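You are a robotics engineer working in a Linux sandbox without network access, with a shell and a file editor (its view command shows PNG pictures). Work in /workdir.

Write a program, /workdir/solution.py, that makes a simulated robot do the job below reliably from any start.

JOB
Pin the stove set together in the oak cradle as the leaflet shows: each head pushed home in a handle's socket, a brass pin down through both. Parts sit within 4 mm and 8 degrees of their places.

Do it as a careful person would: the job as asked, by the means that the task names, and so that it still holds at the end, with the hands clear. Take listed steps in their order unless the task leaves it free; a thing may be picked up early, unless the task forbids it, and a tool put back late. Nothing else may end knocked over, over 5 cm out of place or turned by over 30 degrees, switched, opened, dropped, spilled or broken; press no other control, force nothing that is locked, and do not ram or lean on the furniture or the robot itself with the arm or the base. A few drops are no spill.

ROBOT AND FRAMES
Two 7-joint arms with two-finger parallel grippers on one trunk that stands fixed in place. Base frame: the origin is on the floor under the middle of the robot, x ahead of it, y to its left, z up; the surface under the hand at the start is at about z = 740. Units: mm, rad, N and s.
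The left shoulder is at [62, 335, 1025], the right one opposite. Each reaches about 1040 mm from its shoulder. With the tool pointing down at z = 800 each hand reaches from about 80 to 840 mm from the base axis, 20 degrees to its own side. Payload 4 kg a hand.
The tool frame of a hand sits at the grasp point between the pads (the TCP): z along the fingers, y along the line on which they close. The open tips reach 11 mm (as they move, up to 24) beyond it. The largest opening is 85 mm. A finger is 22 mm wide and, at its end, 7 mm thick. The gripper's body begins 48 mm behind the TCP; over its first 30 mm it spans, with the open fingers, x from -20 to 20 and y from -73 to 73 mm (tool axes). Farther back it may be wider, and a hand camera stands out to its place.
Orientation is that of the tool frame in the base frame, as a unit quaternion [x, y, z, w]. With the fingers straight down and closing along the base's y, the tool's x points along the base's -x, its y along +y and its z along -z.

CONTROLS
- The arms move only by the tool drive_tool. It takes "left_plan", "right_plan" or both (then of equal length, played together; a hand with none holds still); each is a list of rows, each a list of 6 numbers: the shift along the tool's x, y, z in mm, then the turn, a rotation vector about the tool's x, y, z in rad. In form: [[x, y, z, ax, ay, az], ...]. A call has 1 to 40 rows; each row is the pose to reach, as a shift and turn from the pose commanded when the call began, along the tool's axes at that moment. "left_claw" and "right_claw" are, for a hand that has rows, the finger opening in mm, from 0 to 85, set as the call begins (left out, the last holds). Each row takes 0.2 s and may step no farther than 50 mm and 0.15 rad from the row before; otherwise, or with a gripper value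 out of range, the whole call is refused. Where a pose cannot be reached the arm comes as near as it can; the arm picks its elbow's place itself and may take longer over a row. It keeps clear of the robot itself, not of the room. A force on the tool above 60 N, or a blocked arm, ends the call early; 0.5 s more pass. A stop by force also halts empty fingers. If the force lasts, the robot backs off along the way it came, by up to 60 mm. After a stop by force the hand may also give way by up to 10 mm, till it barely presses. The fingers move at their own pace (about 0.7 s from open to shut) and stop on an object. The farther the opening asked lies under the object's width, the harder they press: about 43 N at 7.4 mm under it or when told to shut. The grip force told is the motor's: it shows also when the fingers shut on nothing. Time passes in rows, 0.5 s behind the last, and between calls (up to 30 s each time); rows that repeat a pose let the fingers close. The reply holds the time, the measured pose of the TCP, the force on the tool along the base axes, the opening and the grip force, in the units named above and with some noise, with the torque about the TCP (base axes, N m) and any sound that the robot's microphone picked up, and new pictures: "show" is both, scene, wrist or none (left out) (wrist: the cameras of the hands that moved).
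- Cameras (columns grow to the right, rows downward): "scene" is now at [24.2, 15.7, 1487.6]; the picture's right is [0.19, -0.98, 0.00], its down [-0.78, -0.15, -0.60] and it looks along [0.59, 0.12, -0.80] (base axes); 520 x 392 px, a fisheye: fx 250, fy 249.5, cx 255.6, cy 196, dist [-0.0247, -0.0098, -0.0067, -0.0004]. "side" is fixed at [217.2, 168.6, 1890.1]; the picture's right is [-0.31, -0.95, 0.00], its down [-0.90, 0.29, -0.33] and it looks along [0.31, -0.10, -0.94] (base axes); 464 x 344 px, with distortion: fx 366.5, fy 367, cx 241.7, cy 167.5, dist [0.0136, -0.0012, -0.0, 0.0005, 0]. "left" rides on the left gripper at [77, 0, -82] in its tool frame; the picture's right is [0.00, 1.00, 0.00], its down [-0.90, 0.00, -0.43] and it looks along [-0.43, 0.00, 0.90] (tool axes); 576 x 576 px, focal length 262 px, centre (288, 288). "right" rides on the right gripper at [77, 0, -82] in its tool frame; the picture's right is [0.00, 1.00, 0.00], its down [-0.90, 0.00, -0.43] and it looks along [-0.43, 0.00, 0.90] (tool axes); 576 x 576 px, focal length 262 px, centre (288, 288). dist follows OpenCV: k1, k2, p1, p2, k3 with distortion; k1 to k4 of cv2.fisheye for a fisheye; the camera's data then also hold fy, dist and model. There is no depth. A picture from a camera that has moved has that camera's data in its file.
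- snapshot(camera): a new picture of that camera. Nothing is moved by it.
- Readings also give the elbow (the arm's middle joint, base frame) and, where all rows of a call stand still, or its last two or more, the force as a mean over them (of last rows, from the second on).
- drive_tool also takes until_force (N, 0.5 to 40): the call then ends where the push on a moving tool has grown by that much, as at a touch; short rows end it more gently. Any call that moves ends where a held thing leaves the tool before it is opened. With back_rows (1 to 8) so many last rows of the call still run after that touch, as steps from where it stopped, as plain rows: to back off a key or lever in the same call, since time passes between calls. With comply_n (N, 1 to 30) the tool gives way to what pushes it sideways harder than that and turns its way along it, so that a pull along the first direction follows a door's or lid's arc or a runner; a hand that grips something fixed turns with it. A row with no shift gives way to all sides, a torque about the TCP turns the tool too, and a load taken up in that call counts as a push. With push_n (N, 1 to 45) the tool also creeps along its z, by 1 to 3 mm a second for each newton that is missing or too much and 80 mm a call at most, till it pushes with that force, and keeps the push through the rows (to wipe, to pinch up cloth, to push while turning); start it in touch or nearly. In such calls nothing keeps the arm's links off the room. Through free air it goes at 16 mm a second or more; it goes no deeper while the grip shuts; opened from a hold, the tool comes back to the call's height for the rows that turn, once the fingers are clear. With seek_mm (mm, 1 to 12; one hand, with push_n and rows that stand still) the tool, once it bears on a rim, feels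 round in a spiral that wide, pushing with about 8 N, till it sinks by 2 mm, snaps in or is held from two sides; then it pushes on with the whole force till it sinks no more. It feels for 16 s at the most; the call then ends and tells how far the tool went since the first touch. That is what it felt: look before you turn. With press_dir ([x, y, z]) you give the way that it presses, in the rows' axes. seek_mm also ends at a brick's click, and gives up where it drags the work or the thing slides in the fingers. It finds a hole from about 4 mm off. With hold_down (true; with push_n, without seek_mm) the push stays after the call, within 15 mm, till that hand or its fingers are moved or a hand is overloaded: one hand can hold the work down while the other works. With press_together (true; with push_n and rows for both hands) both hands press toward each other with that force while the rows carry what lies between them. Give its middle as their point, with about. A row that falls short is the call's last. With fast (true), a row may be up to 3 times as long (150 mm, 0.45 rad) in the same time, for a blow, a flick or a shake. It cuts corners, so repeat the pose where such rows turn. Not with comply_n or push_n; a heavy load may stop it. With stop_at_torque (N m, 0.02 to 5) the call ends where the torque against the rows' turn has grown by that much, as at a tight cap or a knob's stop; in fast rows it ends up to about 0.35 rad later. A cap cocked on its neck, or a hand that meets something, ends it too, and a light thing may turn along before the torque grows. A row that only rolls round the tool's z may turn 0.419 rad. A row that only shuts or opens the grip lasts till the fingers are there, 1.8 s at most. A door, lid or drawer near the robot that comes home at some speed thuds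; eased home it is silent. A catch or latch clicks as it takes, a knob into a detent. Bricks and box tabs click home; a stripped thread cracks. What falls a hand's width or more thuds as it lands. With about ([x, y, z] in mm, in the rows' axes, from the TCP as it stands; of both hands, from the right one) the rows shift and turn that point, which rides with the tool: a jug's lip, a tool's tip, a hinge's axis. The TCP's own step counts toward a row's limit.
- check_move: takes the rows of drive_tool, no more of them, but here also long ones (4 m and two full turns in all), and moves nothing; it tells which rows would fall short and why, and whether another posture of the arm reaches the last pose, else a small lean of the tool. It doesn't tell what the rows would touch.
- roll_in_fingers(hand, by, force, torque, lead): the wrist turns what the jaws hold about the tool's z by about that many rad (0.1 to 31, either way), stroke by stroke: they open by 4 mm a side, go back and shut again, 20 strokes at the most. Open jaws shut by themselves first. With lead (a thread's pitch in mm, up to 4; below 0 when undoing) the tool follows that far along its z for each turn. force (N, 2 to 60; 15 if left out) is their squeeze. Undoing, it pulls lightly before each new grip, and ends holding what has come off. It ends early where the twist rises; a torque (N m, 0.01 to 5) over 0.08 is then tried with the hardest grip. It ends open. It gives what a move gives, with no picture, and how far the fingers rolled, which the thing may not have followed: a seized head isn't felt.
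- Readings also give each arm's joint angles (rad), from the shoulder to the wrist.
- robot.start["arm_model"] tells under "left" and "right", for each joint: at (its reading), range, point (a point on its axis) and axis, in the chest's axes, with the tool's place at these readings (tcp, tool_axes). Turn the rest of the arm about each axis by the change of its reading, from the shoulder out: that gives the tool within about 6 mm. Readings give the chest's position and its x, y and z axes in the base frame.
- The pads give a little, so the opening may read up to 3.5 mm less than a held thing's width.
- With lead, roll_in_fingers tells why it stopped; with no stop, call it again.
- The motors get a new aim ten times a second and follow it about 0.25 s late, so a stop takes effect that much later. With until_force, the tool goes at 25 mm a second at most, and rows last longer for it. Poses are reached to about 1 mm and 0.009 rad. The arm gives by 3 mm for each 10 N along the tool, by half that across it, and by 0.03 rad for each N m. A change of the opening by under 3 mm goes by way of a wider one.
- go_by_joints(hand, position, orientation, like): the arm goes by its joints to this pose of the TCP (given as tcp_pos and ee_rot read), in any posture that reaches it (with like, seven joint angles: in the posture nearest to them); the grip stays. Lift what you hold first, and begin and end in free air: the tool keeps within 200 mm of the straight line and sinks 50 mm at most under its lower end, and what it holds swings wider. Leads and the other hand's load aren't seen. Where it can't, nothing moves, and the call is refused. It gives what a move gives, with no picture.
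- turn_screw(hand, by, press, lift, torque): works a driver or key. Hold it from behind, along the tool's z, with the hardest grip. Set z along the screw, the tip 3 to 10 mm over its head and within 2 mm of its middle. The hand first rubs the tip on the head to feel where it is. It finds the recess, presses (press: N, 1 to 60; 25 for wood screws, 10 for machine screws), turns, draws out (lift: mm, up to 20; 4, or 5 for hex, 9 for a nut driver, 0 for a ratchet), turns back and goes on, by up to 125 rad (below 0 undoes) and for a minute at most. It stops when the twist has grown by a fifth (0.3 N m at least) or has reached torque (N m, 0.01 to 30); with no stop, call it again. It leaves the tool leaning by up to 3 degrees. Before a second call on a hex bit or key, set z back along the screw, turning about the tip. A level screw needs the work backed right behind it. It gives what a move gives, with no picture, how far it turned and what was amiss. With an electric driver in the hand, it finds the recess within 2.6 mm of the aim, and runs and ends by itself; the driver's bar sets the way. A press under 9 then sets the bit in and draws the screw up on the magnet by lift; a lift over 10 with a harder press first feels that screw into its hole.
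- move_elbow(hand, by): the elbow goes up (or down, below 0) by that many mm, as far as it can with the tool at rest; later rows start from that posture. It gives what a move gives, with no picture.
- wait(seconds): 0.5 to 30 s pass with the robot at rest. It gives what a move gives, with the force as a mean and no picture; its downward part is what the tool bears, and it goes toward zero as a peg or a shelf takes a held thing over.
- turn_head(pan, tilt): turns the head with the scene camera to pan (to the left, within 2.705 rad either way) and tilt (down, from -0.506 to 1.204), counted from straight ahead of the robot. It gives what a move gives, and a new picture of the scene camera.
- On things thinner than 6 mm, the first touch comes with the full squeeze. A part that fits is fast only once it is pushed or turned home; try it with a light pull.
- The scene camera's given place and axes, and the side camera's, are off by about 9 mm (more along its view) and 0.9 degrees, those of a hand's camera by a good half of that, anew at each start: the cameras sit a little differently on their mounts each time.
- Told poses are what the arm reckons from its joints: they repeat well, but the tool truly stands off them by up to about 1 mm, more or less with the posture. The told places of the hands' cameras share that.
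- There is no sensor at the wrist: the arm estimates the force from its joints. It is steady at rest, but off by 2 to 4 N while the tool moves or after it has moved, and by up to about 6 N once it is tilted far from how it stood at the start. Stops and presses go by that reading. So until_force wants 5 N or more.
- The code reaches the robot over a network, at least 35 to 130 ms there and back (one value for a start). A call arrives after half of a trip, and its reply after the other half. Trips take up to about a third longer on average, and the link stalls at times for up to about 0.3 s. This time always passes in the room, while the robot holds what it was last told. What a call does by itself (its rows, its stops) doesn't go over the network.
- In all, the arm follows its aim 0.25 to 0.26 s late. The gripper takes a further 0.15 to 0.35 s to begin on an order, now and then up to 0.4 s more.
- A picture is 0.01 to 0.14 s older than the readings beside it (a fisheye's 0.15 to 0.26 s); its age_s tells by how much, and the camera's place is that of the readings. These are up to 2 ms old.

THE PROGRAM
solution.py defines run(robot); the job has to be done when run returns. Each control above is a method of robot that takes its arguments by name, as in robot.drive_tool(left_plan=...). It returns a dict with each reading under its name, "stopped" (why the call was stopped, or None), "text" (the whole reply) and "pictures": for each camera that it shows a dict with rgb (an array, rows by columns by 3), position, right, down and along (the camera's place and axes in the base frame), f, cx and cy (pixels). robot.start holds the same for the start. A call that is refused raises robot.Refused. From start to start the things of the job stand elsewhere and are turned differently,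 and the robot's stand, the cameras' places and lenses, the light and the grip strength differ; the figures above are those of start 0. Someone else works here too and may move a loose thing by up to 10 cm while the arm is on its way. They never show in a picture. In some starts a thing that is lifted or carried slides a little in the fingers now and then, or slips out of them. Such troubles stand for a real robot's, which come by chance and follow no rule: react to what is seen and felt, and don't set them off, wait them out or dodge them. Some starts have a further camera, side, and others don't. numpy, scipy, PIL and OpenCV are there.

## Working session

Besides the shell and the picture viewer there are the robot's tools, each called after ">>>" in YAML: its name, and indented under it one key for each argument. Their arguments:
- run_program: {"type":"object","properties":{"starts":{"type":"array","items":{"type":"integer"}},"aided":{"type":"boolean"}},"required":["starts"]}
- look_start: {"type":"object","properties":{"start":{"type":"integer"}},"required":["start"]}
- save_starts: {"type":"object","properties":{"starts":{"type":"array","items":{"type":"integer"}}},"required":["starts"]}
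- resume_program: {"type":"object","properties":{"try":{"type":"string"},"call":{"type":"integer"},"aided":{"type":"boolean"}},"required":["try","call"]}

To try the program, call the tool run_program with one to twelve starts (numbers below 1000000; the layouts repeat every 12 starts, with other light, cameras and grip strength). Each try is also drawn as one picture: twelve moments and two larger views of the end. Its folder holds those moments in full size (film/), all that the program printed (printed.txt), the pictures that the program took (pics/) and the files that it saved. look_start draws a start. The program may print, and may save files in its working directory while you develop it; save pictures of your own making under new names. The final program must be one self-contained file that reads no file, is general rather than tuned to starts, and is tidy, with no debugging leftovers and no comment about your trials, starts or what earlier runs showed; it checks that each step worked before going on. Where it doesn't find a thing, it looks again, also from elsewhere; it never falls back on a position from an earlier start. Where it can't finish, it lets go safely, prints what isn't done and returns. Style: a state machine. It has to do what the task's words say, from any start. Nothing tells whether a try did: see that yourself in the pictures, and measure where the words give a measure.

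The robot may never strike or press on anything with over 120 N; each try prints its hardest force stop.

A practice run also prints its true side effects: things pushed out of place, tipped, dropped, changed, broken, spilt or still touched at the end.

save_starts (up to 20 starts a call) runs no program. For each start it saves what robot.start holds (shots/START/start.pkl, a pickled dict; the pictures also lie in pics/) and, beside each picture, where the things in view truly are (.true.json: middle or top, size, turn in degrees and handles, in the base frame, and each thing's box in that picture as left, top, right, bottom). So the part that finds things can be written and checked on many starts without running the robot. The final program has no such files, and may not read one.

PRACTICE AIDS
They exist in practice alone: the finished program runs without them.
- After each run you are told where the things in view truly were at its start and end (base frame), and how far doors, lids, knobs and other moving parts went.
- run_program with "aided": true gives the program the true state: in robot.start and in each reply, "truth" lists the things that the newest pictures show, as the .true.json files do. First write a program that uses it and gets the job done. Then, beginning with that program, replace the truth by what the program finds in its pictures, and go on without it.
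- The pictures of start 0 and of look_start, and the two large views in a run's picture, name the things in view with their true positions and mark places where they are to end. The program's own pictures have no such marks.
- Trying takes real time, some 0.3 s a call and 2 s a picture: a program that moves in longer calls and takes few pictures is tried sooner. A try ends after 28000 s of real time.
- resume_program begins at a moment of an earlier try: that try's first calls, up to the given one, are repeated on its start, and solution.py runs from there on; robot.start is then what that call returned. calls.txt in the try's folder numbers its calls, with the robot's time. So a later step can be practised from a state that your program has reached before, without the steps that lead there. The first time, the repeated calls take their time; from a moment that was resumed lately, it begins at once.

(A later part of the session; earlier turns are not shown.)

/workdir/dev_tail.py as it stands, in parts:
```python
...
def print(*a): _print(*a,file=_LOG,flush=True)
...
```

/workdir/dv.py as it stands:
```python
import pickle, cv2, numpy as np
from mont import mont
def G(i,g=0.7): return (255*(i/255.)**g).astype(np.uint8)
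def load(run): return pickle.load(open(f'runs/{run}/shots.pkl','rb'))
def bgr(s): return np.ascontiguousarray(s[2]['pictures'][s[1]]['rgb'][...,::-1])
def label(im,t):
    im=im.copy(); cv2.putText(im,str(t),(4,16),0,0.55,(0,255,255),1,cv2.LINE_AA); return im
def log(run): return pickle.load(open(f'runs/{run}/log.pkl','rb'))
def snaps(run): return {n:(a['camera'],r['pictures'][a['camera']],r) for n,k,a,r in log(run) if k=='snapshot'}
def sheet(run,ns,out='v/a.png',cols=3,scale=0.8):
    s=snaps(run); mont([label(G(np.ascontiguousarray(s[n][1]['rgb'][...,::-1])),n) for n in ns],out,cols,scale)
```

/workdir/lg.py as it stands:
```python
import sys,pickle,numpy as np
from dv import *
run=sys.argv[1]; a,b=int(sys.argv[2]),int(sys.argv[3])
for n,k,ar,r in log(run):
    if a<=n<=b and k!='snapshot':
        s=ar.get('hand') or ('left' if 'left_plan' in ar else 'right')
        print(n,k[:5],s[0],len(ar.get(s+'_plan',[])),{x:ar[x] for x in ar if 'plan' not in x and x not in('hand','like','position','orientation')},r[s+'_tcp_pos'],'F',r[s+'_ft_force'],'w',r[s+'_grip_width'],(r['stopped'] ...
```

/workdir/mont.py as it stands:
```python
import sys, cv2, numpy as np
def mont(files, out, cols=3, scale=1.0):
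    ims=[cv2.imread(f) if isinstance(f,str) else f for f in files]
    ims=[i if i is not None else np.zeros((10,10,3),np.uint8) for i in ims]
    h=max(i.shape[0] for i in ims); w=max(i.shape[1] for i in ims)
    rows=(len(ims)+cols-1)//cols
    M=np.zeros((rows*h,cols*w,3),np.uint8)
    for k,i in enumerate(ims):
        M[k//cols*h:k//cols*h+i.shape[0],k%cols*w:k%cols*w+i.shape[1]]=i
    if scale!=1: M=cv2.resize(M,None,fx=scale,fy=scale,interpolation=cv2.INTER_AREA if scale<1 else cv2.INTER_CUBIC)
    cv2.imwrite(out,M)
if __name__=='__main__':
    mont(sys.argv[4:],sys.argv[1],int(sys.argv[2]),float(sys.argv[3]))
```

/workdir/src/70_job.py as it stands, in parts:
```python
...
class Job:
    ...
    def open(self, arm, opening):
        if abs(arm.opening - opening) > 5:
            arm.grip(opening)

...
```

```bash
cd /workdir && cat src/60_plan.py
```

```text
# ---------------------------------------------------------------- planning

CARRY_HEIGHT = TABLE_Z + 85     # a carried part's lowest point; all things in the scene stay under it
TRAVEL_HEIGHT = TABLE_Z + 150   # the TCP's, when an arm goes by its joints
LOOK_OPENING = 70
ROLL_LIMIT = 2.85               # of the last joint, with a part in the hand
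RUN_UP = 43.0                   # how far in front of its seat a head is lined up
MARGINS = (2.5, 1, 0, -1.5)     # room around the fingers; less of it as long as no plan is found
PLAYS = {18: 0, 9: 2, 5: 5}      # by how much the open fingers are wider than the part, and the cost of that
TAIL_UP = frame(rotation=turn(EY, 1.2))


@dataclass(eq=False)
class Grip:
    """A way to take a part; both poses are the tool's, in the part's frame."""
    cost: float
    width: float
    opening: int
    take: np.ndarray    # with the fingers still open
    hold: np.ndarray    # once they have shut and turned the part to suit them

    @property
    def release(self):
        return round(self.width + 10)

    def setting_down(self, part, spot):
        """A part that is held on its side is put down nearly so; it then topples onto the spot."""
        roll = np.degrees(np.arctan2(self.hold[1, 2], -self.hold[2, 2]))
        if abs(roll) < 35 or part.kind is PIN:
            return spot
        pose = spot @ frame(rotation=turn(EX, np.sign(roll) * 22 - roll))
        return shifted(pose, EZ * (TABLE_Z - lowest(part.shape, pose)))

    def taken(self, pose):
        """Where a part at this pose is, once the fingers have shut."""
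        return pose @ self.take @ inverse(self.hold)


@dataclass
class Plan:
    arm: Arm
    part: Part
    grip: Grip
    goal: np.ndarray    # the part's pose at the end
    lane: str = None    # None where it is only put down to be taken anew
    cost: float = 0.0


def lying_grip(kind, own_roll, place, camera_side, pitch, roll, swivel, play):
    """The fingers across a lying part: pitched toward its x, rolled about it and swivelled about the vertical."""
    opening = round((place.width + 22 * np.sin(np.radians(abs(swivel)))) / np.cos(np.radians(swivel)) + play)
    level = turn(EY, -pitch) @ tool_rotation(kind.camera_side + camera_side)
    rotation = turn(EX, roll) @ level
    corners = np.array([(a, b * (width / 2 + 7), finger_reach(width))
                        for a in (11, -11) for b in (1, -1) for width in (opening, place.width)])
    back = (-place.depth - (corners @ rotation.T)[:, 2].min()) / -rotation[2, 2]
    beyond = finger_reach(place.width) - back
    cos, sin = np.cos(np.radians(pitch)), np.sin(np.radians(abs(pitch)))
    covered = 11 / cos + min(11 / cos, beyond / max(sin, 1e-6))
    if beyond * cos + 11 * sin < min(3, place.width / 7) or covered < 10:
        return None
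    middle = frame((place.x, 0, 0))
    hand = backed(frame((np.sign(pitch) * (11 / cos - covered / 2), 0, 0), level), back)
    take = frame(rotation=turn(EX, -own_roll) @ turn(EZ, swivel) @ turn(EX, roll)) @ hand
    rolled = roll - own_roll if place.rounded and kind is not PIN else 90 * round((roll - own_roll) / 90)
    cost = (place.cost + abs(pitch) / 10 + abs(roll) / (5 if place.rounded else 2) + abs(swivel) / 5
            + PLAYS[play] + 8 * (camera_side != 0))
    return Grip(cost, place.width, opening, middle @ take, middle @ frame(rotation=turn(EX, rolled)) @ hand)


def standing_grip(lean, spin):
    """The fingers on the head of an upright pin."""
    width = PIN.places[0].width
    hand = frame(rotation=turn(EY, lean - 90) @ tool_rotation(180))
    hand = backed(hand, finger_reach(width) - 4.0 * np.cos(np.radians(lean)))
    return Grip(lean / 10, width, 30, frame(rotation=turn(EX, spin)) @ hand, hand)


@cache
def grips_for(kind, standing=False, own_roll=0):
    """All ways to take a part, the easiest first."""
    if standing:
        grips = [standing_grip(*choice) for choice in product((0, 8, 15, 22, 29, 36), range(0, 360, 30))]
    else:
        pitches = (0, 5, 10, 16, 24, 32, 38, 44) if kind is not PIN else (0, 15, 30, 48, 55, 60)
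        choices = product(kind.places, (0, 180), both_ways(pitches), both_ways((0, 5, 10, 15, 20)),
                          both_ways((0, 20, 35)), PLAYS)
        grips = [lying_grip(kind, own_roll, *choice) for choice in choices]
    return sorted((grip for grip in grips if grip and grip.cost < 24), key=lambda grip: grip.cost)


def both_ways(angles):
    return sorted({sign * angle for angle in angles for sign in (1, -1)}, key=abs)


def hover(pose):
    """Where the hand stands to look, before it goes in along its fingers."""
    return backed(pose, max(65, (TABLE_Z + 100 - pose[2, 3]) / -pose[2, 2]))


def raised(arm, pose):
    """A pose at the height for travel, drawn toward the shoulder as far as the arm needs it."""
    pose = shifted(pose, EZ * max(TRAVEL_HEIGHT - pose[2, 3], 0))
    inward = unit((arm.kinematics.shoulder - pose[:3, 3]) * (1, 1, 0))
    return shifted(pose, inward * max(14 - arm.kinematics.slack(pose), 0) * 1.3)


def viewpoint(arm, target, distance, yaw, obstacles):
    """A pose from which the hand's camera has the target in its middle, or None."""
    toward = heading(target - arm.kinematics.shoulder)
    for lean in range(0, 50, 5):
        rotation = tool_rotation(yaw, lean, toward)
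        pose = frame(target - rotation @ (distance * unit((-0.12, 0, 1)) + CAMERA_IN_TOOL[:3, 3]), rotation)
        if arm.reaches(pose, 20) and clearance(make_hand(85), pose, obstacles, 20) >= 20:
            return pose
    return None


def lifted(part, pose):
    return shifted(pose, EZ * max(CARRY_HEIGHT - lowest(part.shape, pose), 0))


def entry(part, goal, lane):
    """The pose over which a part is carried: its goal, or for a head the start of its run-up."""
    return goal @ frame((-RUN_UP, 0, 0)) @ TAIL_UP if lane and part.kind in HEADS.values() else goal


class Planner:
    """Finds grips and ways that the arms can reach and that touch nothing else."""

    def __init__(self, scene, arms):
        self.scene, self.arms = scene, arms
        self.margin = MARGINS[0]
        self.tried = []       # the tool's poses at which the part in question was to be taken so far

    def swing_is_free(self, arm, pose):
        """Whether the hand stays clear of everything when the arm goes to the pose by its joints."""
        hand = make_hand(85)
        for joints in np.linspace(arm.read("joint angles"), arm.kinematics.posture(pose), 16)[1:-1]:
            passing = arm.kinematics.forward(joints)[0]
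            if lowest(hand, passing) < CARRY_HEIGHT or clearance(hand, passing, self.scene.surroundings, 15) < 15:
                return False
        return True

    def passes(self, arm, pose, opening, bodies, margin):
        """Whether the hand can go in to the pose along its fingers."""
        hand = make_hand(opening)
        return (all(clearance(hand, backed(pose, back), bodies, 5) >= margin for back in (0, 10, 25, 45))
                and arm.reaches(pose) and arm.reaches(hover(pose))
                and clearance(make_hand(LOOK_OPENING), hover(pose), bodies, 5) >= 4)

    def way_out(self, part, grip, pose):
        """How far along its x a part must be drawn, out of a socket or from under something, to be lifted."""
        others, hand = self.scene.obstacles(but=part), make_hand(round(grip.width))
        for shift in both_ways(range(0, 60, 6)):
            drawn = pose @ frame((shift, 0, 0))
            if (all(clearance(part.shape, shifted(drawn, up * EZ), others, 2) > (1 if shift else -1.5) for up in range(8, 56, 6))
                    and all(clearance(hand, shifted(pose, 3 * EZ) @ frame((x, 0, 0)) @ grip.hold, others, 2) > -1
                            for x in np.linspace(0, shift, 5)[1:] if shift)):
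                return shift
        return None

    def can_take(self, arm, part, grip, leniency=0.0):
        """The finger tips may come down to whatever the part lies on."""
        pose, taken = part.pose @ grip.take, grip.taken(part.pose)
        above, others = lifted(part, taken) @ grip.hold, self.scene.things(but=part)
        if not (lowest(make_hand(grip.opening), pose) > TABLE_Z - 1 - leniency and arm.reaches(pose)
                and self.passes(arm, shifted(pose, 3.5 * EZ), grip.opening, self.scene.obstacles(), self.margin - leniency)
                and arm.reaches(above) and abs(arm.kinematics.posture(above)[6]) < ROLL_LIMIT):
            return False
        before, after = (clearance(part.shape, shifted(at, 3 * EZ), others, 1) for at in (part.pose, taken))
        between_fingers = clearance(make_hand(0), backed(shifted(pose, 3.5 * EZ), 3), others, 1)
        return (after > before - 2 and between_fingers > -0.5 - leniency
                and sum(np.less(gap(pose, tried), (6, 12)).all() for tried in self.tried) < 2
                and not (part.stray and self.margin > 0 and self.way_out(part, grip, taken) is None))

    def can_put(self, arm, part, grip, goal, lane, margin=0.3):
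        others, start = self.scene.obstacles(but=part), entry(part, goal, lane)
        hand = make_hand(round(grip.width))
        return (all(arm.reaches(pose @ grip.hold) for pose in (start, lifted(part, start)))
                and lowest(hand, goal @ grip.hold) > TABLE_Z - 2
                and self.passes(arm, goal @ grip.hold, grip.release, others, margin)
                and clearance(hand, start @ grip.hold, others, 5) >= margin)

    def route(self, arm, part, grip, start, end):
        """Tool poses that carry the part from over its start to over its end, or None."""
        start, end = lifted(part, start), lifted(part, end)
        hand, hold, room = make_hand(round(grip.width)), grip.hold, self.scene.surroundings
        for bulge, extra_turn in product((0, 80, 160), (0, 360, -360)):
            middle = between(start, end, 0.5, extra_turn)
            middle = lifted(part, shifted(middle, bulge * unit((arm.kinematics.shoulder - middle[:3, 3]) * (1, 1, 0))))
            if abs(wrap(gap(start, middle)[1])) > 170:
                continue
            poses = way(start, middle, 30, 6) + way(middle, end, 30, 6) if bulge or extra_turn else way(start, end, 30, 6)
            postures = [arm.kinematics.posture(pose @ hold) for pose in [start] + poses]
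            if any(joints is None for joints in postures):
                continue
            if np.abs(np.diff(postures, axis=0)).max() > 0.7 or np.abs(postures)[:, 6].max() > ROLL_LIMIT:
                continue
            if all(min(clearance(hand, pose @ hold, room, 10), clearance(part.shape, pose, room, 10)) > 4 for pose in poses):
                return [pose @ hold for pose in poses]
        return None

    def goals(self, part, grip, lane):
        """(cost, pose) for a part's seat: a handle may go in rolled, a pin turned about itself."""
        seat = self.scene.seat(part.kind, lane)
        if part.kind is HANDLE:
            return [(abs(roll) / 4, seat @ frame(rotation=turn(EX, roll))) for roll in (0, -6, -12, -16, -20, 8)]
        if part.kind is PIN:
            facing = heading((seat @ grip.hold)[:3, 0]) - heading(-self.scene.cradle.pose[:3, 0])
            tips = apply(grip.hold, [(x, 0, finger_reach(grip.width)) for x in (-11, 11)])
            drop = max(2, tips[:, 0].max() - 4.5)      # the rest of the way it falls by itself
            lean = max(0, angle_between(grip.hold[:3, 2], EX) - 36) / 3
            return [(lean + abs(spin) / 30, seat @ frame((-drop, 0, 0), turn(EX, facing + spin)))
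                    for spin in (0, -15, 20, 45, -45, 70, -70, 90, -90)]
        return [(0, seat)]

    def choices(self, part):
        """(cost, arm, grip) within reach, the easiest first."""
        own_roll = 15 * round(part.roll / 15) if abs(part.roll) > 20 else 0
        choices = [(grip.cost + 5 * (arm.side != part.kind.side), arm, grip)
                   for grip in grips_for(part.kind, part.standing, own_roll)
                   for arm in self.arms if arm.kinematics.slack(part.pose @ grip.take) >= 12]
        return sorted(choices, key=lambda choice: choice[0])

    def takes(self, part):
        """The easiest few (arm, grip) with which the part can be taken."""
        return islice(((arm, grip) for _, arm, grip in self.choices(part) if self.can_take(arm, part, grip)), 8)

    def seatings(self, part, lane, choices, spread):
        """Plans whose seat is within reach and free, up to a spread of costs, the easiest first."""
        plans = []
        for cost, arm, grip in choices:
            if cost > min((plan.cost for plan in plans), default=14) + spread:
                break
            for extra, goal in self.goals(part, grip, lane):
                if self.can_put(arm, part, grip, goal, lane):
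                    slack = min(arm.kinematics.slack(pose @ grip.hold) for pose in (goal, entry(part, goal, lane)))
                    plans.append(Plan(arm, part, grip, goal, lane, cost + extra + max(0, 30 - slack) / 8))
        return sorted(plans, key=lambda plan: plan.cost)

    def works(self, plan):
        arm, part, grip = plan.arm, plan.part, plan.grip
        return (self.can_take(arm, part, grip)
                and self.route(arm, part, grip, grip.taken(part.pose), entry(part, plan.goal, plan.lane)) is not None)

    def direct(self, part, lane, limit):
        """The easiest plan that takes the part straight to its seat."""
        choices = ((cost, arm, grip) for cost, arm, grip in self.choices(part) if cost < limit and self.can_take(arm, part, grip))
        plans = self.seatings(part, lane, choices, 2.5)
        if part.standing:
            plans.sort(key=lambda plan: plan.cost + gap(plan.grip.taken(part.pose), plan.goal)[1] / 200)
        return first(plan for plan in plans if plan.cost < limit + 2 and self.works(plan))

    def adjusted_goal(self, plan, grip):
        """The plan's goal, rolled a little if the arm needs that with the part as it is really held; or None."""
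        arm, part, lane = plan.arm, plan.part, plan.lane
        has_slid = max(gap(grip.hold, plan.grip.hold)) > 4
        for roll in both_ways((0, 1.5, 3)):
            goal = plan.goal @ frame(rotation=turn(EX, roll))
            if (all(arm.reaches(pose @ grip.hold, 8) for pose in (goal, entry(part, goal, lane)))
                    and (not has_slid or self.can_put(arm, part, grip, goal, lane, -1))):
                return goal
        return None

    def spots(self, part):
        """Poses on the table in which the part has room around it, the nearest first."""
        run_ups = Body(Shape(8.0).box((-113, 147), (146, 200), (0, 60)), self.scene.cradle.pose)
        others = self.scene.obstacles(but=part) + [run_ups]
        poses = [part.kind.lying(*spot) for spot in product(range(360, 860, 50), range(-480, 560, 50), range(0, 360, 45))]
        for pose in sorted(poses, key=lambda pose: np.dot(gap(part.pose, pose), (1, 0.7))):
            inside = outside(self.scene.table, apply(pose, part.shape.points)).max() < -20
            if inside and clearance(part.shape, pose, others, 35) >= 35:
                yield pose

    def move_to(self, arm, part, grip, start, spot):
        """A plan that puts the part down on the spot, or None."""
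        goal = grip.setting_down(part, spot)
        works = self.can_put(arm, part, grip, goal, None) and self.route(arm, part, grip, start, goal)
        return Plan(arm, part, grip, goal) if works else None

    def put_aside(self, arm, part, grip, start):
        """A plan that puts the part down anywhere on the table, or a pin back in the block."""
        holes = [hole @ frame(rotation=turn(EX, spin))
                 for hole in self.scene.free_holes() for spin in range(0, 360, 45) if part.kind is PIN]
        spots = chain(islice(self.spots(part), 200), holes)
        return first(self.move_to(arm, part, grip, start, spot) for spot in spots)

    def remove(self, part):
        """A plan that takes the part and puts it down anywhere."""
        return first(self.put_aside(arm, part, grip, grip.taken(part.pose)) for arm, grip in self.takes(part))

    def staged(self, part):
        """A plan that puts the part where it can be taken with an easier grip."""
        takes = list(self.takes(part))
        if not takes:
            return None
        lane = first(lane for kind, lane in STEPS if kind is part.kind and not self.scene.seated(kind, lane))
        arm = next(arm for arm in self.arms if arm.side == part.kind.side)
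        onward = self.seatings(part, lane, ((grip.cost, arm, grip) for grip in grips_for(part.kind)), 1)[:6]
        found = part.pose
        for spot in islice(self.spots(part), 500 if onward else 0):
            part.pose = spot
            useful = any(self.works(plan) for plan in onward)
            part.pose = found
            if useful and (plan := first(self.move_to(arm, part, grip, grip.taken(found), spot) for arm, grip in takes)):
                return plan
        return self.remove(part) if part.stray else None

    def uncover(self, stray):
        """A plan that begins to clear the lanes which keep the fingers from a stray part."""
        scene, parts = self.scene, self.scene.parts
        lanes = sorted(filter(scene.in_lane, LANE_X),
                       key=lambda lane: clearance(stray.shape, stray.pose, scene.in_lane(lane), 100))
        for cleared in [[lane] for lane in lanes[:2]] + [lanes[:2]] * (len(lanes) > 1):
            scene.parts = [part for part in parts if part.lane not in cleared]
            helps = first(self.takes(stray))
            scene.parts = parts
            if helps:
                return self.remove(scene.in_lane(cleared[0])[-1])
        return None

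    def in_the_way(self, part, kind, lane):
        """Whether a loose part lies where a head of another kind has to go."""
        return (kind in HEADS.values() and part.kind is not kind
                and clearance(kind.shape, self.scene.seat(kind, lane), [part], 18) < 18)

    def plan(self, kind, lane, may_undo):
        """The next move toward a step, or None. Parts that lie astray or in the way come first."""
        urgent = [part for part in self.scene.loose() if part.stray or self.in_the_way(part, kind, lane)]
        for margin, part in product(MARGINS, urgent):
            self.margin = margin
            plan = part.kind is kind and self.direct(part, lane, 9) or self.staged(part)
            if plan := plan or may_undo and margin <= 1 and self.uncover(part):
                return plan
        parts = [part for part in self.scene.loose(kind) if part not in urgent]
        for margin in MARGINS:
            self.margin = margin
            if plan := (self.best_direct(parts, lane, 9) or first(self.staged(part) for part in parts)
                        or self.best_direct(self.scene.loose(kind), lane, 16)):
                return plan
        return None

    def best_direct(self, parts, lane, limit):
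        """A part close beside the cradle goes first: it is harder to take once that fills up."""
        plans = [plan for part in parts if (plan := self.direct(part, lane, limit))]
        return min(plans, default=None,
                   key=lambda plan: plan.cost + clearance(plan.part.shape, plan.part.pose, [self.scene.cradle], 30) / 5)
```

```bash
cd /workdir && cat src/70_job.py
```

```text
# ---------------------------------------------------------------- the job

class State(Enum):
    SURVEY = auto()      # find the cradle, calibrate the cameras on it, find the parts
    CHOOSE = auto()      # take up the leaflet's next step and plan it
    SEARCH = auto()      # look for parts whose places aren't known
    APPROACH = auto()    # go over the part and look whether it is still there
    DESCEND = auto()     # put the open fingers around it
    GRIP = auto()
    CARRY = auto()
    LINE_UP = auto()     # bring the held part exactly before its seat
    INSERT = auto()      # lay the handle in, push the head home, sink the pin
    PUT_ASIDE = auto()   # find a free spot for a part that can't go in as it is held
    SET_DOWN = auto()
    LOWER = auto()       # with no better way left, let the part down where it is
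    RELEASE = auto()
    CHECK = auto()       # see where the part has come to rest
    INSPECT = auto()     # look over all lanes, before the pins and after them
    FINISH = auto()      # clear the hands and report
    END = auto()


# Arm, target and yaw of the pictures that cover the table.
OVERVIEW = (("right", (620, -340), 90), ("right", (680, -280), 180), ("right", (630, -60), 90),
            ("left", (650, 180), 90), ("left", (660, 400), 90))
# After a blocked insertion, the part is moved by so many mm along the camera's line of sight.
SECOND_GUESSES = (0, 1.5, -1.5, 3, -3)


class Job:
    def __init__(self, robot):
        self.robot = robot
        self.arms = {side: Arm(robot, side) for side in ("left", "right")}
        self.scene = self.planner = self.plan = None
        self.hold = None             # the tool's pose in the frame of the part in the fingers
        self.drift = np.eye(4)       # takes the working arm's readings to the scene's frame
        self.last_seen = None        # where a lost part was
        self.tries = Counter()

    def run(self):
        state = State.SURVEY
        while state is not State.END:
            try:
                state = getattr(self, state.name.lower())()
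            except Exception as error:      # whatever goes wrong, the hands have to end empty and clear
                print(f"{state.name} failed: {error!r}")
                state = self.fallback(state)

    def fallback(self, failed):
        if failed is State.FINISH:
            return State.END
        if self.hold is not None and failed not in (State.LOWER, State.RELEASE):
            return State.LOWER
        if not self.may_try("fallback", 5):
            return State.FINISH
        return State.CHOOSE if self.planner else State.SURVEY

    # -- the states

    def survey(self):
        if not self.may_try("survey", 3):
            return State.FINISH
        views = self.overview(self.tries["survey"] - 1)
        for arm in self.arms.values():
            arm.table_colour = table_colour([view for view in views if view.arm is arm])
        cradle = find_cradle(views)
        if cradle is None:
            return State.SURVEY
        middle = apply(cradle.pose, (10, -30, 20))
        close = self.photograph([(side, middle, 260, yaw) for side in self.arms for yaw in (90, 180, 270)])
        calibrate(cradle, close + views)
        if cradle.support < 0.65:
            return State.SURVEY
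        self.scene = Scene(cradle, views + close)
        self.planner = Planner(self.scene, list(self.arms.values()))
        self.scene.search(views)
        return State.CHOOSE

    def choose(self):
        scene = self.scene
        if scene.missing():
            return State.SEARCH
        scene.note_seated()
        step = first(step for step in STEPS if not scene.seated(*step))
        if step in ((PIN, "broom"), None) and self.may_try(("inspect", step), 1):
            return State.INSPECT
        if step is None or not self.may_try(step, 20):
            return State.FINISH
        self.plan = self.planner.plan(*step, may_undo=self.tries["undo"] < 8)
        if self.plan:
            return State.APPROACH
        return self.forget(scene.loose(step[0])) if self.may_try(("no plan", step), 2) else State.FINISH

    def search(self):
        attempt = self.tries["search"]
        if not self.may_try("search", 6):
            return State.FINISH
        if self.last_seen is not None and attempt % 2 == 0:
            spot = np.r_[self.last_seen[:2], TABLE_Z]
            side = "left" if spot[1] > self.scene.cradle.pose[1, 3] + 50 else "right"
            distance = 220 if self.scene.missing() == [PIN] and attempt != 2 else 300
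            yaws = (80 + 12 * attempt, 170 + 12 * attempt)
            views = self.photograph([(side, spot + turn(EZ, yaw) @ (0, aside * distance, 0), distance, yaw)
                                     for yaw in yaws for aside in (0.35, -0.35)])
            self.scene.search(views, (spot[:2] - 320, spot[:2] + 320))
        else:
            self.scene.search(self.overview(attempt // 2))
        if not self.scene.missing():
            self.tries["search"], self.last_seen = 0, None
        return State.CHOOSE

    def approach(self):
        arm, part, grip = self.plan.arm, self.plan.part, self.plan.grip
        if not self.travel(arm, hover(part.pose @ grip.take)):
            return State.CHOOSE
        self.open(arm, LOOK_OPENING)
        there = self.scene.still_there(part, [self.look(arm)], part.leeway_at_rest())
        free = there and self.planner.can_take(arm, part, grip, leniency=1.5)
        self.planner.tried.append(part.pose @ grip.take)
        if not there:
            return self.forget([part])
        return State.DESCEND if free else State.CHOOSE

    def descend(self):
        arm, part, grip = self.plan.arm, self.plan.part, self.plan.grip
        arm.grip(grip.opening)
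        self.steer(backed(part.pose @ grip.take, 40))
        for _ in range(3):
            self.steer(part.pose @ grip.take, step=5, until_force=8)
            blocked = gap(self.drift @ arm.pose, part.pose @ grip.take)[0] > 4
            if blocked or not self.scene.still_there(part, [self.look(arm)], part.leeway_at_rest(0.5)):
                self.withdraw(arm)
                return self.forget([part])
            if gap(self.drift @ arm.pose, part.pose @ grip.take)[0] < 2:
                break
        return State.GRIP

    def grip(self):
        arm, part, lane = self.plan.arm, self.plan.part, self.plan.lane
        arm.grip(0)
        self.tries["insert"] = 0
        self.tries["undo"] += part.lane is not None
        self.hold, part.lane = self.plan.grip.hold, None
        if not self.holding():
            return self.lose()
        if lane and part.kind is not HANDLE:
            along, across, angle = self.scene.offset(part, lane)
            if along > -RUN_UP + 8 and across < 4 and angle < 10:      # it is on its way in already
                return State.INSERT
        return State.CARRY

    def carry(self):
        plan, part = self.plan, self.plan.part
        if shift := self.planner.way_out(part, self.actual_grip(), self.held()):
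            self.steer(shifted(self.held(), 1.5 * EZ) @ frame((shift, 0, 0)) @ self.hold, step=8)
        self.steer(lifted(part, self.held()) @ self.hold, step=15)
        if not self.holding():
            return self.lose()
        route = self.planner.route(plan.arm, part, self.actual_grip(), self.held(), entry(part, plan.goal, plan.lane))
        self.drift = np.eye(4)
        arrived = route is not None and plan.arm.follow(route + route[-1:])
        if not self.holding():
            return self.lose()
        if not arrived:
            return State.PUT_ASIDE
        return State.LINE_UP if plan.lane else State.SET_DOWN

    def line_up(self):
        plan, part = self.plan, self.plan.part
        for _ in range(4):
            if not self.sight():
                return State.PUT_ASIDE if self.holding() else self.lose()
            goal = self.planner.adjusted_goal(plan, self.actual_grip())
            if goal is None:
                return State.PUT_ASIDE
            plan.goal = goal
            ready = self.ready_pose()
            distance, angle = gap(self.held(), ready)
            if distance < 1.2 and angle < 1.5 and gap(self.held() @ part.kind.lead, ready @ part.kind.lead)[0] < 0.8:
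                break
            if distance > 15:
                self.steer(shifted(ready, 10 * EZ) @ self.hold, step=15)
            else:
                self.steer(ready @ self.hold, step=4, until_force=10)
            if not self.holding():
                return self.lose()
        return State.INSERT

    def insert(self):
        plan, kind = self.plan, self.plan.part.kind
        ready, direction = self.ready_pose(), self.insertion()
        travel = (plan.goal - ready)[:3, 3] @ direction
        forces, enough = {HANDLE: ((7,), 8), PIN: ((8, 14), 3)}.get(kind, ((13, 20), 3))
        for force in forces:
            self.steer(shifted(ready, (travel + force) * direction) @ self.hold, step=3, until_force=force)
            if not self.holding():
                return self.lose()
            short = (plan.goal - self.held())[:3, 3] @ direction
            if short < enough:
                return State.RELEASE
            if short > travel - 12:      # it stands on the rim
                break
        if short < 8:
            return State.RELEASE
        self.steer(ready @ self.hold, step=8)
        if not self.holding():
            return self.lose()
        if self.may_try("insert", len(SECOND_GUESSES) - 1):
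            return State.LINE_UP
        if kind is PIN:      # the head's hole may not be where it is believed to be
            self.forget([self.scene.seated(HEADS[plan.lane], plan.lane)])
        return State.PUT_ASIDE

    def put_aside(self):
        self.plan.part.pose = self.held()
        plan = self.may_try("put aside", 12) and self.planner.put_aside(self.plan.arm, self.plan.part, self.actual_grip(), self.held())
        self.plan = plan or self.plan
        return State.CARRY if plan else State.LOWER

    def set_down(self):
        self.sight()
        self.steer(shifted(self.plan.goal, 30 * EZ) @ self.hold, step=15)
        self.steer(shifted(self.plan.goal, -8 * EZ) @ self.hold, step=4, until_force=7)
        return State.RELEASE if self.holding() else self.lose()

    def lower(self):
        height = lowest(self.plan.part.shape, self.held()) - TABLE_Z
        self.steer(shifted(self.held(), -(height + 8) * EZ) @ self.hold, step=4, until_force=7)
        return State.RELEASE

    def release(self):
        arm, part = self.plan.arm, self.plan.part
        part.pose, self.hold = self.held(), None
        arm.grip(self.plan.grip.release)
        self.withdraw(arm)
        self.planner.tried.clear()
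        return State.CHECK

    def check(self):
        scene, part, lane = self.scene, self.plan.part, self.plan.lane
        if lane and gap(part.pose, self.plan.goal)[0] < 9:
            part.pose = scene.seat(part.kind, lane)
        elif abs(part.roll) > 35:      # it has toppled
            return self.forget([part])
        elif not lane and not part.standing:
            part.pose = part.kind.flattened(part.pose)
        views = [self.look(self.plan.arm)]
        if lane and part.kind is not HANDLE:
            self.see_handle(views[0])
        in_socket = lane and part.kind in HEADS.values() and scene.update(part, views, IN_SOCKET)
        return State.CHOOSE if in_socket or scene.update(part, views, part.leeway_at_rest()) else self.forget([part])

    def inspect(self):
        targets = apply(self.scene.cradle.pose, [(10, y, AXIS_HEIGHT) for y in (-120, 120)])
        self.scene.review(self.photograph([("right", target, 230, 180) for target in targets]))
        return State.CHOOSE

    def finish(self):
        undone = [f"{kind.name} in the {lane} lane" for kind, lane in STEPS
                  if not (self.scene and self.scene.seated(kind, lane))]
        print("Not done: " + ", ".join(undone) if undone else "The stove set is pinned together.")
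        for arm in self.arms.values():
            self.fly(arm, arm.home)
        return State.END

    # -- keeping count and losing track

    def may_try(self, what, limit):
        self.tries[what] += 1
        return self.tries[what] <= limit

    def forget(self, parts):
        self.last_seen = parts[0].pose[:3, 3] if len(parts) == 1 else None
        self.scene.parts = [part for part in self.scene.parts if part not in parts]
        return State.SEARCH

    def lose(self):
        """The part isn't in the fingers."""
        arm, part = self.plan.arm, self.plan.part
        print(f"the {part.kind.name} isn't in the fingers")
        part.pose, self.hold = self.held(), None
        arm.grip(self.plan.grip.release)
        self.withdraw(arm)
        return self.forget([part])

    # -- moving the empty hands

    def travel(self, arm, pose):
        """Bring a hand to the pose, with the other one out of the way."""
        for other in self.arms.values():
            if other is not arm:
                self.fly(other, other.home)
        return self.fly(arm, pose)

    def fly(self, arm, pose):
        distance, angle = gap(arm.pose, pose)
        if distance > 30 or angle > 15:
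            if arm.pose[2, 3] < TRAVEL_HEIGHT - 5:
                arm.move(raised(arm, arm.pose))
            above = raised(arm, pose) if arm.reaches(raised(arm, pose), 0) else pose
            free = self.planner is None or self.planner.swing_is_free(arm, above)
            if not (free and arm.swing(above) or arm.swing(arm.home) and arm.swing(above)):
                return False
        return max(gap(arm.pose, pose)) < 3 or arm.move(pose)

    def open(self, arm, opening):
        if abs(arm.opening - opening) > 5:
            arm.grip(opening)

    def withdraw(self, arm):
        arm.move(hover(arm.pose), step=15)
        self.open(arm, LOOK_OPENING)

    # -- looking

    def look(self, arm):
        view = arm.look()
        if self.scene:
            told = view.tool
            self.scene.register(view)
            self.drift = view.tool @ inverse(told)
        return view

    def photograph(self, shots):
        """Pictures for a list of (side, target, distance, yaw)."""
        views = []
        for side, target, distance, yaw in shots:
            arm = self.arms[side]
            pose = viewpoint(arm, target, distance, yaw, self.scene.obstacles() if self.scene else ())
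            if pose is not None and self.travel(arm, pose):
                self.open(arm, 85)
                views.append(self.look(arm))
        return views

    def overview(self, attempt):
        """Pictures of the whole table; each further attempt takes them from elsewhere."""
        return self.photograph([(side, np.array([x - 50 * attempt, y + 15 * attempt, TABLE_Z]), 420, yaw + 35 * attempt)
                                for side, (x, y), yaw in OVERVIEW])

    def see_handle(self, view):
        """Place the lane's handle exactly, and with it the goal of its head or pin."""
        scene, plan = self.scene, self.plan
        handle, before = scene.seated(HANDLE, plan.lane), scene.seat(plan.part.kind, plan.lane)
        handle.pose = scene.seat(HANDLE, plan.lane)
        there = scene.update(handle, [view], IN_SADDLES)
        plan.goal = scene.seat(plan.part.kind, plan.lane) @ inverse(before) @ plan.goal
        return there

    def sight(self):
        """See the held part and its seat in one picture; tells whether both are there."""
        scene, arm, part = self.scene, self.plan.arm, self.plan.part
        part.pose = self.held()
        view = self.look(arm)
        part.pose = self.held()
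        if not (scene.update(part, [view], IN_FINGERS) or scene.update(part, [view], SLID_IN_FINGERS)):
            return False
        self.hold = inverse(part.pose) @ self.drift @ arm.pose
        if self.plan.lane and part.kind is not HANDLE and not self.see_handle(view) and part.kind is not PIN:
            self.forget([scene.seated(HANDLE, self.plan.lane)])
            return False
        return True

    # -- moving a held part

    def holding(self):
        return self.plan.arm.opening > 2 and abs(self.plan.arm.opening - self.plan.grip.width) < 6

    def actual_grip(self):
        return replace(self.plan.grip, hold=self.hold)

    def held(self):
        """The pose of the part in the fingers."""
        return self.drift @ self.plan.arm.pose @ inverse(self.hold)

    def steer(self, pose, **options):
        """Move the working hand to a pose in the scene's frame."""
        return self.plan.arm.move(inverse(self.drift) @ pose, **options)

    def insertion(self):
        """The direction in which the part goes into its seat."""
        return -EZ if self.plan.part.kind is HANDLE else self.plan.goal[:3, 0]

    def ready_pose(self):
        """The part's pose just before it meets its seat."""
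        plan, kind, direction = self.plan, self.plan.part.kind, self.insertion()
        pose = entry(plan.part, plan.goal, plan.lane)
        pose = shifted(pose, EZ * {HANDLE: 20.0, PIN: PIN_POINT - 4}.get(kind, 0.3))
        sight_line = pose[:3, 3] - (pose @ self.hold @ plan.arm.mount)[:3, 3]
        across = unit(sight_line - direction * (sight_line @ direction))
        return shifted(pose, across * SECOND_GUESSES[self.tries["insert"]])


def run(robot):
    Job(robot).run()
```

```bash
cd /workdir && ls shots | head -30 | tr '\n' ' '; ls shots/2/pics 2>/dev/null; python3 lg.py 022_start2 790 800 | cut -c1-200; python3 - <<'E'
from dv import *
import numpy as np
for n,k,ar,r in log('022_start2'):
    if 785<=n<=810 and k!='snapshot':
        print(n,k[:5],r['right_elbow'],r['right_joint angles'])
E
```

```text
0 1 10 11 2 3 4 5 6 7 8 9 000_left.json
000_left.png
000_left.true.json
000_right.json
000_right.png
000_right.true.json
000_scene.json
000_scene.png
000_scene.true.json
000_side.json
000_side.png
000_side.true.json
790 drive r 2 {'until_force': 10} [530.0, 145.8, 870.2] F [0.5, -1.0, -1.3] w 12.8 
792 drive r 2 {'until_force': 10} [530.0, 146.9, 870.7] F [0.7, -1.4, -1.7] w 12.8 
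794 drive r 2 {'until_force': 10} [529.9, 146.9, 870.6] F [1.2, -1.5, -1.3] w 12.8 
795 drive r 20 {'until_force': 8} [530.9, 147.2, 853.4] F [2.1, -1.5, -1.6] w 12.8 stopped in row 11 (right hand): the force on the tool changed by as mu
796 drive r 16 {'until_force': 14} [530.3, 147.1, 853.0] F [-0.2, -0.2, -0.6] w 12.8 stopped in row 7 (right hand): the force on the tool changed by as muc
797 drive r 6 {} [530.0, 146.8, 870.3] F [1.2, -1.2, -1.9] w 12.8 
798 drive r 2 {} [530.0, 147.0, 880.7] F [0.4, -0.6, -2.3] w 12.8 
799 drive r 21 {} [460.7, 111.8, 855.3] F [0.8, 0.5, 0.4] w 12.8 
785 drive [333.9, -80.2, 1224.2] [0.759, 1.087, -0.735, 1.171, 1.405, 1.389, 1.049]
786 drive [331.9, -83.0, 1230.0] [0.757, 1.07, -0.745, 1.157, 1.381, 1.407, 1.093]
788 drive [330.0, -83.1, 1233.0] [0.761, 1.065, -0.742, 1.175, 1.386, 1.4, 1.066]
790 drive [327.9, -79.1, 1231.0] [0.773, 1.07, -0.735, 1.166, 1.388, 1.414, 1.061]
792 drive [327.9, -79.1, 1231.0] [0.771, 1.068, -0.735, 1.168, 1.389, 1.408, 1.068]
794 drive [326.0, -74.9, 1229.0] [0.784, 1.073, -0.726, 1.155, 1.389, 1.422, 1.066]
795 drive [326.9, -70.0, 1219.9] [0.792, 1.096, -0.703, 1.164, 1.401, 1.401, 1.035]
796 drive [326.1, -72.0, 1223.9] [0.789, 1.089, -0.698, 1.182, 1.401, 1.384, 1.028]
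797 drive [325.1, -77.0, 1232.9] [0.78, 1.065, -0.712, 1.164, 1.372, 1.4, 1.073]
798 drive [322.1, -79.0, 1237.8] [0.782, 1.049, -0.716, 1.155, 1.361, 1.41, 1.091]
799 drive [416.1, -361.9, 1247.0] [-0.066, 1.028, -1.045, 1.782, 0.787, 0.3, 0.353]
801 drive [436.2, -352.9, 1212.1] [-0.04, 1.121, -0.916, 1.826, 0.857, 0.091, 0.375]
802 drive [445.0, -343.8, 1194.1] [-0.016, 1.168, -0.852, 1.824, 0.876, 0.017, 0.391]
803 drive [445.0, -343.8, 1194.1] [-0.016, 1.168, -0.852, 1.824, 0.876, 0.017, 0.391]
804 drive [414.9, -443.1, 1219.9] [-0.286, 1.101, -1.101, 1.939, 0.853, 0.22, 0.463]
805 drive [416.9, -443.0, 1217.0] [-0.281, 1.11, -1.114, 1.925, 0.85, 0.239, 0.471]
807 drive [422.0, -428.9, 1215.9] [-0.243, 1.114, -1.117, 1.899, 0.841, 0.253, 0.466]
808 drive [407.0, -442.0, 1235.9] [-0.284, 1.061, -1.227, 1.878, 0.777, 0.361, 0.471]
809 go_by [98.2, -333.0, 1443.8] [0.068, 0.091, -0.024, 1.922, 0.003, 1.129, -0.093]
810 go_by [313.0, -269.0, 1355.1] [0.257, 0.668, -0.052, 1.873, -1.236, 0.836, 2.206]
```

```bash
cd /workdir && cat src/50_scene.py
```

```text
# ---------------------------------------------------------------- the scene

# Leeways for model fits: mm along a thing's x, y and z, then degrees about them.
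ON_TABLE = (6, 6, 1, 2, 1, 5)
ANYWHERE = (10, 10, 10, 20, 10, 8)
IN_FINGERS = (4, 1.5, 3, 2, 5, 1.5)
SLID_IN_FINGERS = (10, 1.5, 6, 6, 14, 1.5)
ON_CRADLE = (4, 3, 3, 6, 2, 2)
IN_SADDLES = (1.5, 1.2, 0.5, 1, 0.3, 0.5)
IN_SOCKET = (3, 1, 0.7, 5, 0.7, 1.5)
IN_HOLE = (3, 2.5, 2.5, 0, 1, 1)
SEATED = {HANDLE: IN_SADDLES, PIN: IN_HOLE, **dict.fromkeys(HEADS.values(), IN_SOCKET)}


class Part(Body):
    """A handle, head or pin."""

    def __init__(self, kind, pose):
        super().__init__(kind.shape, pose)
        self.kind = kind
        self.lane = None       # the lane in which it has been seen to sit

    @property
    def standing(self):
        return self.pose[2, 0] < -0.8

    @property
    def roll(self):
        """By how many degrees it lies turned about its x."""
        return 0 if self.kind is PIN else np.degrees(np.arctan2(self.pose[2, 1], self.pose[2, 2]))

    def lies_flat(self, level):
        flat = self.kind.flattened(self.pose, level)
        tilt = angle_between(flat[:3, 0], self.pose[:3, 0])
        return abs(flat[2, 3] - self.pose[2, 3]) < 3.5 and tilt < (10 if self.kind is PIN else 5) and abs(self.roll) < 15

    @property
    def stray(self):
        """Whether it lies neither on the table nor in the block."""
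        return not (self.lies_flat(TABLE_Z) or self.standing and self.pose[2, 3] < TABLE_Z + 55)

    def leeway_at_rest(self, share=1.0):
        flat = self.lies_flat(TABLE_Z) or self.lies_flat(TABLE_Z + PLATE_TOP)
        leeway = IN_HOLE if self.standing else ON_TABLE if flat else ON_CRADLE
        return self.kind.restrict(tuple(share * value for value in leeway))


def find_cradle(views):
    score, x, y, yaw = TopView(views, "oak", TABLE_Z + 12, 3).best_match(CRADLE, range(-40, 41, 2))
    return Body(CRADLE.shape, CRADLE.lying(x, y, yaw), (15, 15, 0.3, 0.02, 0.02, 4)) if score > 0.55 else None


def calibrate(cradle, views):
    """Correct the cradle's pose and the cameras' mounts: by its plate's outline, then by all its edges."""
    arms = list(dict.fromkeys(view.arm for view in views))
    plate = copy(cradle)
    plate.shape = make_plate(8.0)
    fit([(plate, stencil(view, "oak", holes=9)) for view in views], (30, 20, 12, 8, 5), arms)
    cradle.pose = plate.pose
    for view in views:
        view.free = view.beside_fingers()
    sightings = [(cradle, view) for view in views]
    fit(sightings, (8, 6, 4, 3), arms)
    pads = [(Body(make_pads(view.opening), view.tool), view) for view in views]
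    fit(sightings + pads, (6, 4, 3, 2, 1.5), arms)


class Scene:
    """Where everything is believed to be."""

    def __init__(self, cradle, views):
        self.cradle = cradle
        top = TopView(views, "table", TABLE_Z, 4).outline()
        self.table = ConvexHull(top).equations
        corner = apply(inverse(cradle.pose), np.c_[top, np.full(len(top), TABLE_Z)])
        walls = Body(make_walls(), cradle.pose @ frame((corner[:, 0].max() + 5, corner[:, 1].min() - 5, 0)))
        leaflet = Body(make_leaflet(), cradle.pose @ frame((185, -15, 0)), (30, 30, 0.5, 0.1, 0.1, 5))
        fit([(leaflet, stencil(view, "iron", [cradle], 9)) for view in views], (40, 30, 20, 12, 8, 4), covers=[cradle])
        self.surroundings = [leaflet, walls]
        self.block = None
        self.parts = []

    def things(self, but=None):
        return [body for body in [self.cradle, self.block] + self.parts if body not in (None, but)]

    def obstacles(self, but=None):
        return self.things(but) + self.surroundings

    def seat(self, kind, lane):
        """The pose in which a part belongs. Heads and pins follow the handle that lies in the lane."""
        if kind is HANDLE:
            return self.cradle.pose @ frame((LANE_X[lane], 0, AXIS_HEIGHT), turn(EZ, 90))
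        handle = self.seated(HANDLE, lane)
        socket = handle.pose if handle else self.seat(HANDLE, lane)
        if kind is PIN:
            return socket @ frame((0, 0, PIN_HEIGHT["socket"] - AXIS_HEIGHT), turn(EZ, -90) @ POINT_DOWN)
        return socket @ frame(rotation=turn(EZ, 180))

    def seated(self, kind, lane):
        return next((part for part in self.parts if part.kind is kind and part.lane == lane), None)

    def in_lane(self, lane):
        return [part for kind in (HANDLE, HEADS[lane], PIN) if (part := self.seated(kind, lane))]

    def note_seated(self):
        """Mark the loose parts that sit where they belong, after all that belong there before them."""
        for lane in LANE_X:
            for kind in (HANDLE, HEADS[lane], PIN):
                part = self.seated(kind, lane) or first(part for part in self.loose(kind) if self.sits(part, lane))
                if part is None:
                    break
                if part.lane is None:
                    part.lane = lane
                    print(f"the {kind.name} sits in the {lane} lane")

    def offset(self, part, lane):
        """How far the part is from its seat: along its x (below 0: not yet there), across, and in degrees."""
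        seat = self.seat(part.kind, lane)
        x, y, z = apply(inverse(seat), part.pose[:3, 3])
        return x, np.hypot(y, z), angle_between(seat[:3, 0], part.pose[:3, 0]) if part.kind is PIN else gap(seat, part.pose)[1]

    def sits(self, part, lane):
        along, across, angle = self.offset(part, lane)
        return (-3 if part.kind is HANDLE else -2.2) < along < 3.5 and across < 3.5 and angle < 6

    def loose(self, kind=None):
        return [part for part in self.parts if kind in (part.kind, None) and part.lane is None]

    def missing(self):
        """The kinds of the parts whose places aren't known, those with the plainest outline first."""
        lacking = Counter(kind for kind, _ in STEPS) - Counter(part.kind for part in self.parts)
        return [kind for kind in (BROOM, SHOVEL, HANDLE, POKER, PIN) for _ in range(lacking[kind])]

    def free_holes(self):
        """The poses in which a pin can stand in the block."""
        holes = [self.block.pose @ frame((x, 0, PIN_HEIGHT["block"]), POINT_DOWN) for x in BLOCK_HOLES if self.block]
        return [hole for hole in holes if all(gap(hole, pin.pose)[0] > 10 for pin in self.loose(PIN))]

    def register(self, view):
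        """Correct the view's pose, so that it shows the cradle where that is believed to be."""
        seen = Body(CRADLE.shape, self.cradle.pose, (3, 3, 2, 0.3, 0.3, 0.4))
        fit([(seen, view)], covers=self.parts)
        if seen.shown and seen.seen > 100:
            view.tool = self.cradle.pose @ inverse(seen.pose) @ view.tool

    def update(self, part, views, leeway):
        """Move the part to where the pictures show it; tells whether they do."""
        covers = self.things(but=part)
        seen = locate(part, views, part.kind.restrict(leeway), covers)
        shown = seen.shown and (part.kind is not PIN or seen.support > 0.78 or has_colour(seen, views, PIN.material, covers))
        if shown:
            part.pose = seen.pose
        return shown

    def still_there(self, part, views, leeway):
        """Like update, but a part that the pictures can't show counts as there."""
        edges = sum(len(part.outline(view, self.things(but=part))[0]) for view in views)
        return edges < 30 or self.update(part, views, leeway)

    def review(self, views):
        """Look whether the parts in the lanes still sit; one that doesn't is forgotten, with all that follow it."""
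        for lane in LANE_X:
            parts = self.in_lane(lane)
            while parts and self.still_there(parts[0], views, SEATED[parts[0].kind]) and self.sits(parts[0], lane):
                parts.pop(0)
            for part in parts:
                print(f"the {part.kind.name} in the {lane} lane has to be looked for again")
                self.parts.remove(part)

    def search(self, views, area=WORK_AREA):
        """Look whether the known parts are still in their places, then for the block and all missing parts."""
        for part in list(self.parts):
            seen = locate(part, views, part.leeway_at_rest(0.5), self.things(but=part))
            if seen.seen > 100 and not seen.shown:
                self.parts.remove(part)
        if self.block is None:
            found = self.match(BLOCK, views, area, 0, ON_TABLE)
            self.block = found if found.shown else None
        for kind in self.missing():
            if found := self.find(kind, views, area):
                self.parts.append(Part(kind, found.pose))

    def find(self, kind, views, area):
        """The likeliest fit of a part that isn't known yet, or None. A slim part may lie on its side."""
        fits = []
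        for found in self.guesses(kind, views, area):
            if self.is_real(kind, found, views):
                fits.append(found)
                if found.support > 0.75:
                    break
        best = max(fits, default=None, key=lambda found: found.evidence)
        for roll in {POKER: (90, -90), HANDLE: (90,)}.get(kind, ()) if best else ():
            found = locate(Body(kind.shape, best.pose @ frame(rotation=turn(EX, roll))), views, ON_CRADLE, self.things())
            if self.is_real(kind, found, views):
                fits.append(found)
        return max(fits, default=None, key=lambda found: found.evidence)

    def is_real(self, kind, found, views):
        """Whether a fit has the edges and the colour of its kind, and isn't sunk into the table or the cradle."""
        return (found.shown and found.seen > 40 and has_colour(found, views, kind.material, self.things())
                and lowest(kind.shape, found.pose) > TABLE_Z - 8 and clearance(kind.shape, found.pose, [self.cradle], 1) > -4)

    def guesses(self, kind, views, area):
        """Fits of one kind of part: in the block, on the table, in a seat, then anywhere on the cradle."""
        for hole in self.free_holes() if kind is PIN else ():
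            yield locate(Body(PIN.shape, hole), views, IN_HOLE, self.things())
        yield self.match(kind, views, area, 0, ON_TABLE)
        if kind is PIN:
            poses = triangulate_pin(views, [part for part in self.parts if part.kind in (PIN, BROOM)])
            fits = [locate(Body(PIN.shape, pose), views, PIN.restrict(ANYWHERE), self.things()) for pose in poses]
            yield from sorted(fits, key=lambda found: -found.support)
        for lane in LANE_X:
            taken = any(gap(part.pose, self.seat(kind, lane))[0] < 10 for part in self.parts if part.kind is kind)
            if (kind, lane) in STEPS and not taken:
                yield locate(Body(kind.shape, self.seat(kind, lane)), views, SEATED[kind], self.things())
        for level, leeway in ((PLATE_TOP, ON_TABLE), (PLATE_TOP, ANYWHERE), (34, ANYWHERE)):
            yield self.match(kind, views, area, level, leeway)

    def match(self, kind, views, area, level, leeway):
        """The best fit of a thing that lies about so many mm above the table."""
        known = self.surroundings[:1] + [body for body in self.things() if body.shape is not CRADLE.shape or not level]
        cell = 1.5 if kind is PIN else 2.5
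        top = TopView(views, kind.material, TABLE_Z + level + max(kind.height, 6) + 24 * (kind is BLOCK), cell, area, known)
        top.clip(self.table)
        score, x, y, yaw = top.best_match(kind, range(0, 360, 10 if kind is PIN else 4))
        body = Body(kind.shape, kind.lying(x, y, yaw, TABLE_Z + level))
        if score < 0.25:
            return body
        leeway = kind.restrict(leeway)
        if level:
            body = locate(body, [stencil(view, kind.material, known) for view in views], leeway, self.things(), (16, 12, 8, 5))
        return locate(body, views, leeway, self.things())
```

View /workdir/shots/2/000_scene.png

```text
The path /workdir/shots/2/000_scene.png does not exist. Please provide a valid path.
```

```bash
cd /workdir && grep -n "def make_walls" -A8 src/30_models.py; grep -n "def make_leaflet" -A8 src/30_models.py; python3 - <<'E'
import json
for s in (0,2):
    for c in ('scene','side'):
        try:
            t=json.load(open(f'shots/{s}/000_{c}.true.json'))
        except Exception as e: print(e); continue
        items = t if isinstance(t,list) else t.get('things',t)
        if c=='scene':
            for i in items: print(s,str(i)[:170])
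E
```

```text
101:def make_walls():
102-    """The walls behind the table and to its right, about their corner."""
103-    return Shape(50.0).box((0, 100), (-100, 1400), (0, 700)).box((-850, 0), (-100, 0), (0, 700))
104-
105-
106-def pad_reach(opening):
107-    """How far the pads' ends stand beyond the TCP."""
108-    return np.interp(opening, [0, 12, 24, 40, 60, 85], [21.0, 20.8, 20.2, 18.4, 15.0, 8.7])
109-
96:def make_leaflet():
97-    """The leaflet on its stand; its frame sits in the middle of its foot."""
98-    return Shape(8.0).loft([[(0, y, 0), (193, y, 0), (134, y, 265)] for y in (-210, 210)])
99-
100-
101-def make_walls():
102-    """The walls behind the table and to its right, about their corner."""
103-    return Shape(50.0).box((0, 100), (-100, 1400), (0, 700)).box((-850, 0), (-100, 0), (0, 700))
104-
[Errno 2] No such file or directory: 'shots/0/000_scene.true.json'
[Errno 2] No such file or directory: 'shots/0/000_side.true.json'
[Errno 2] No such file or directory: 'shots/2/000_scene.true.json'
[Errno 2] No such file or directory: 'shots/2/000_side.true.json'
```

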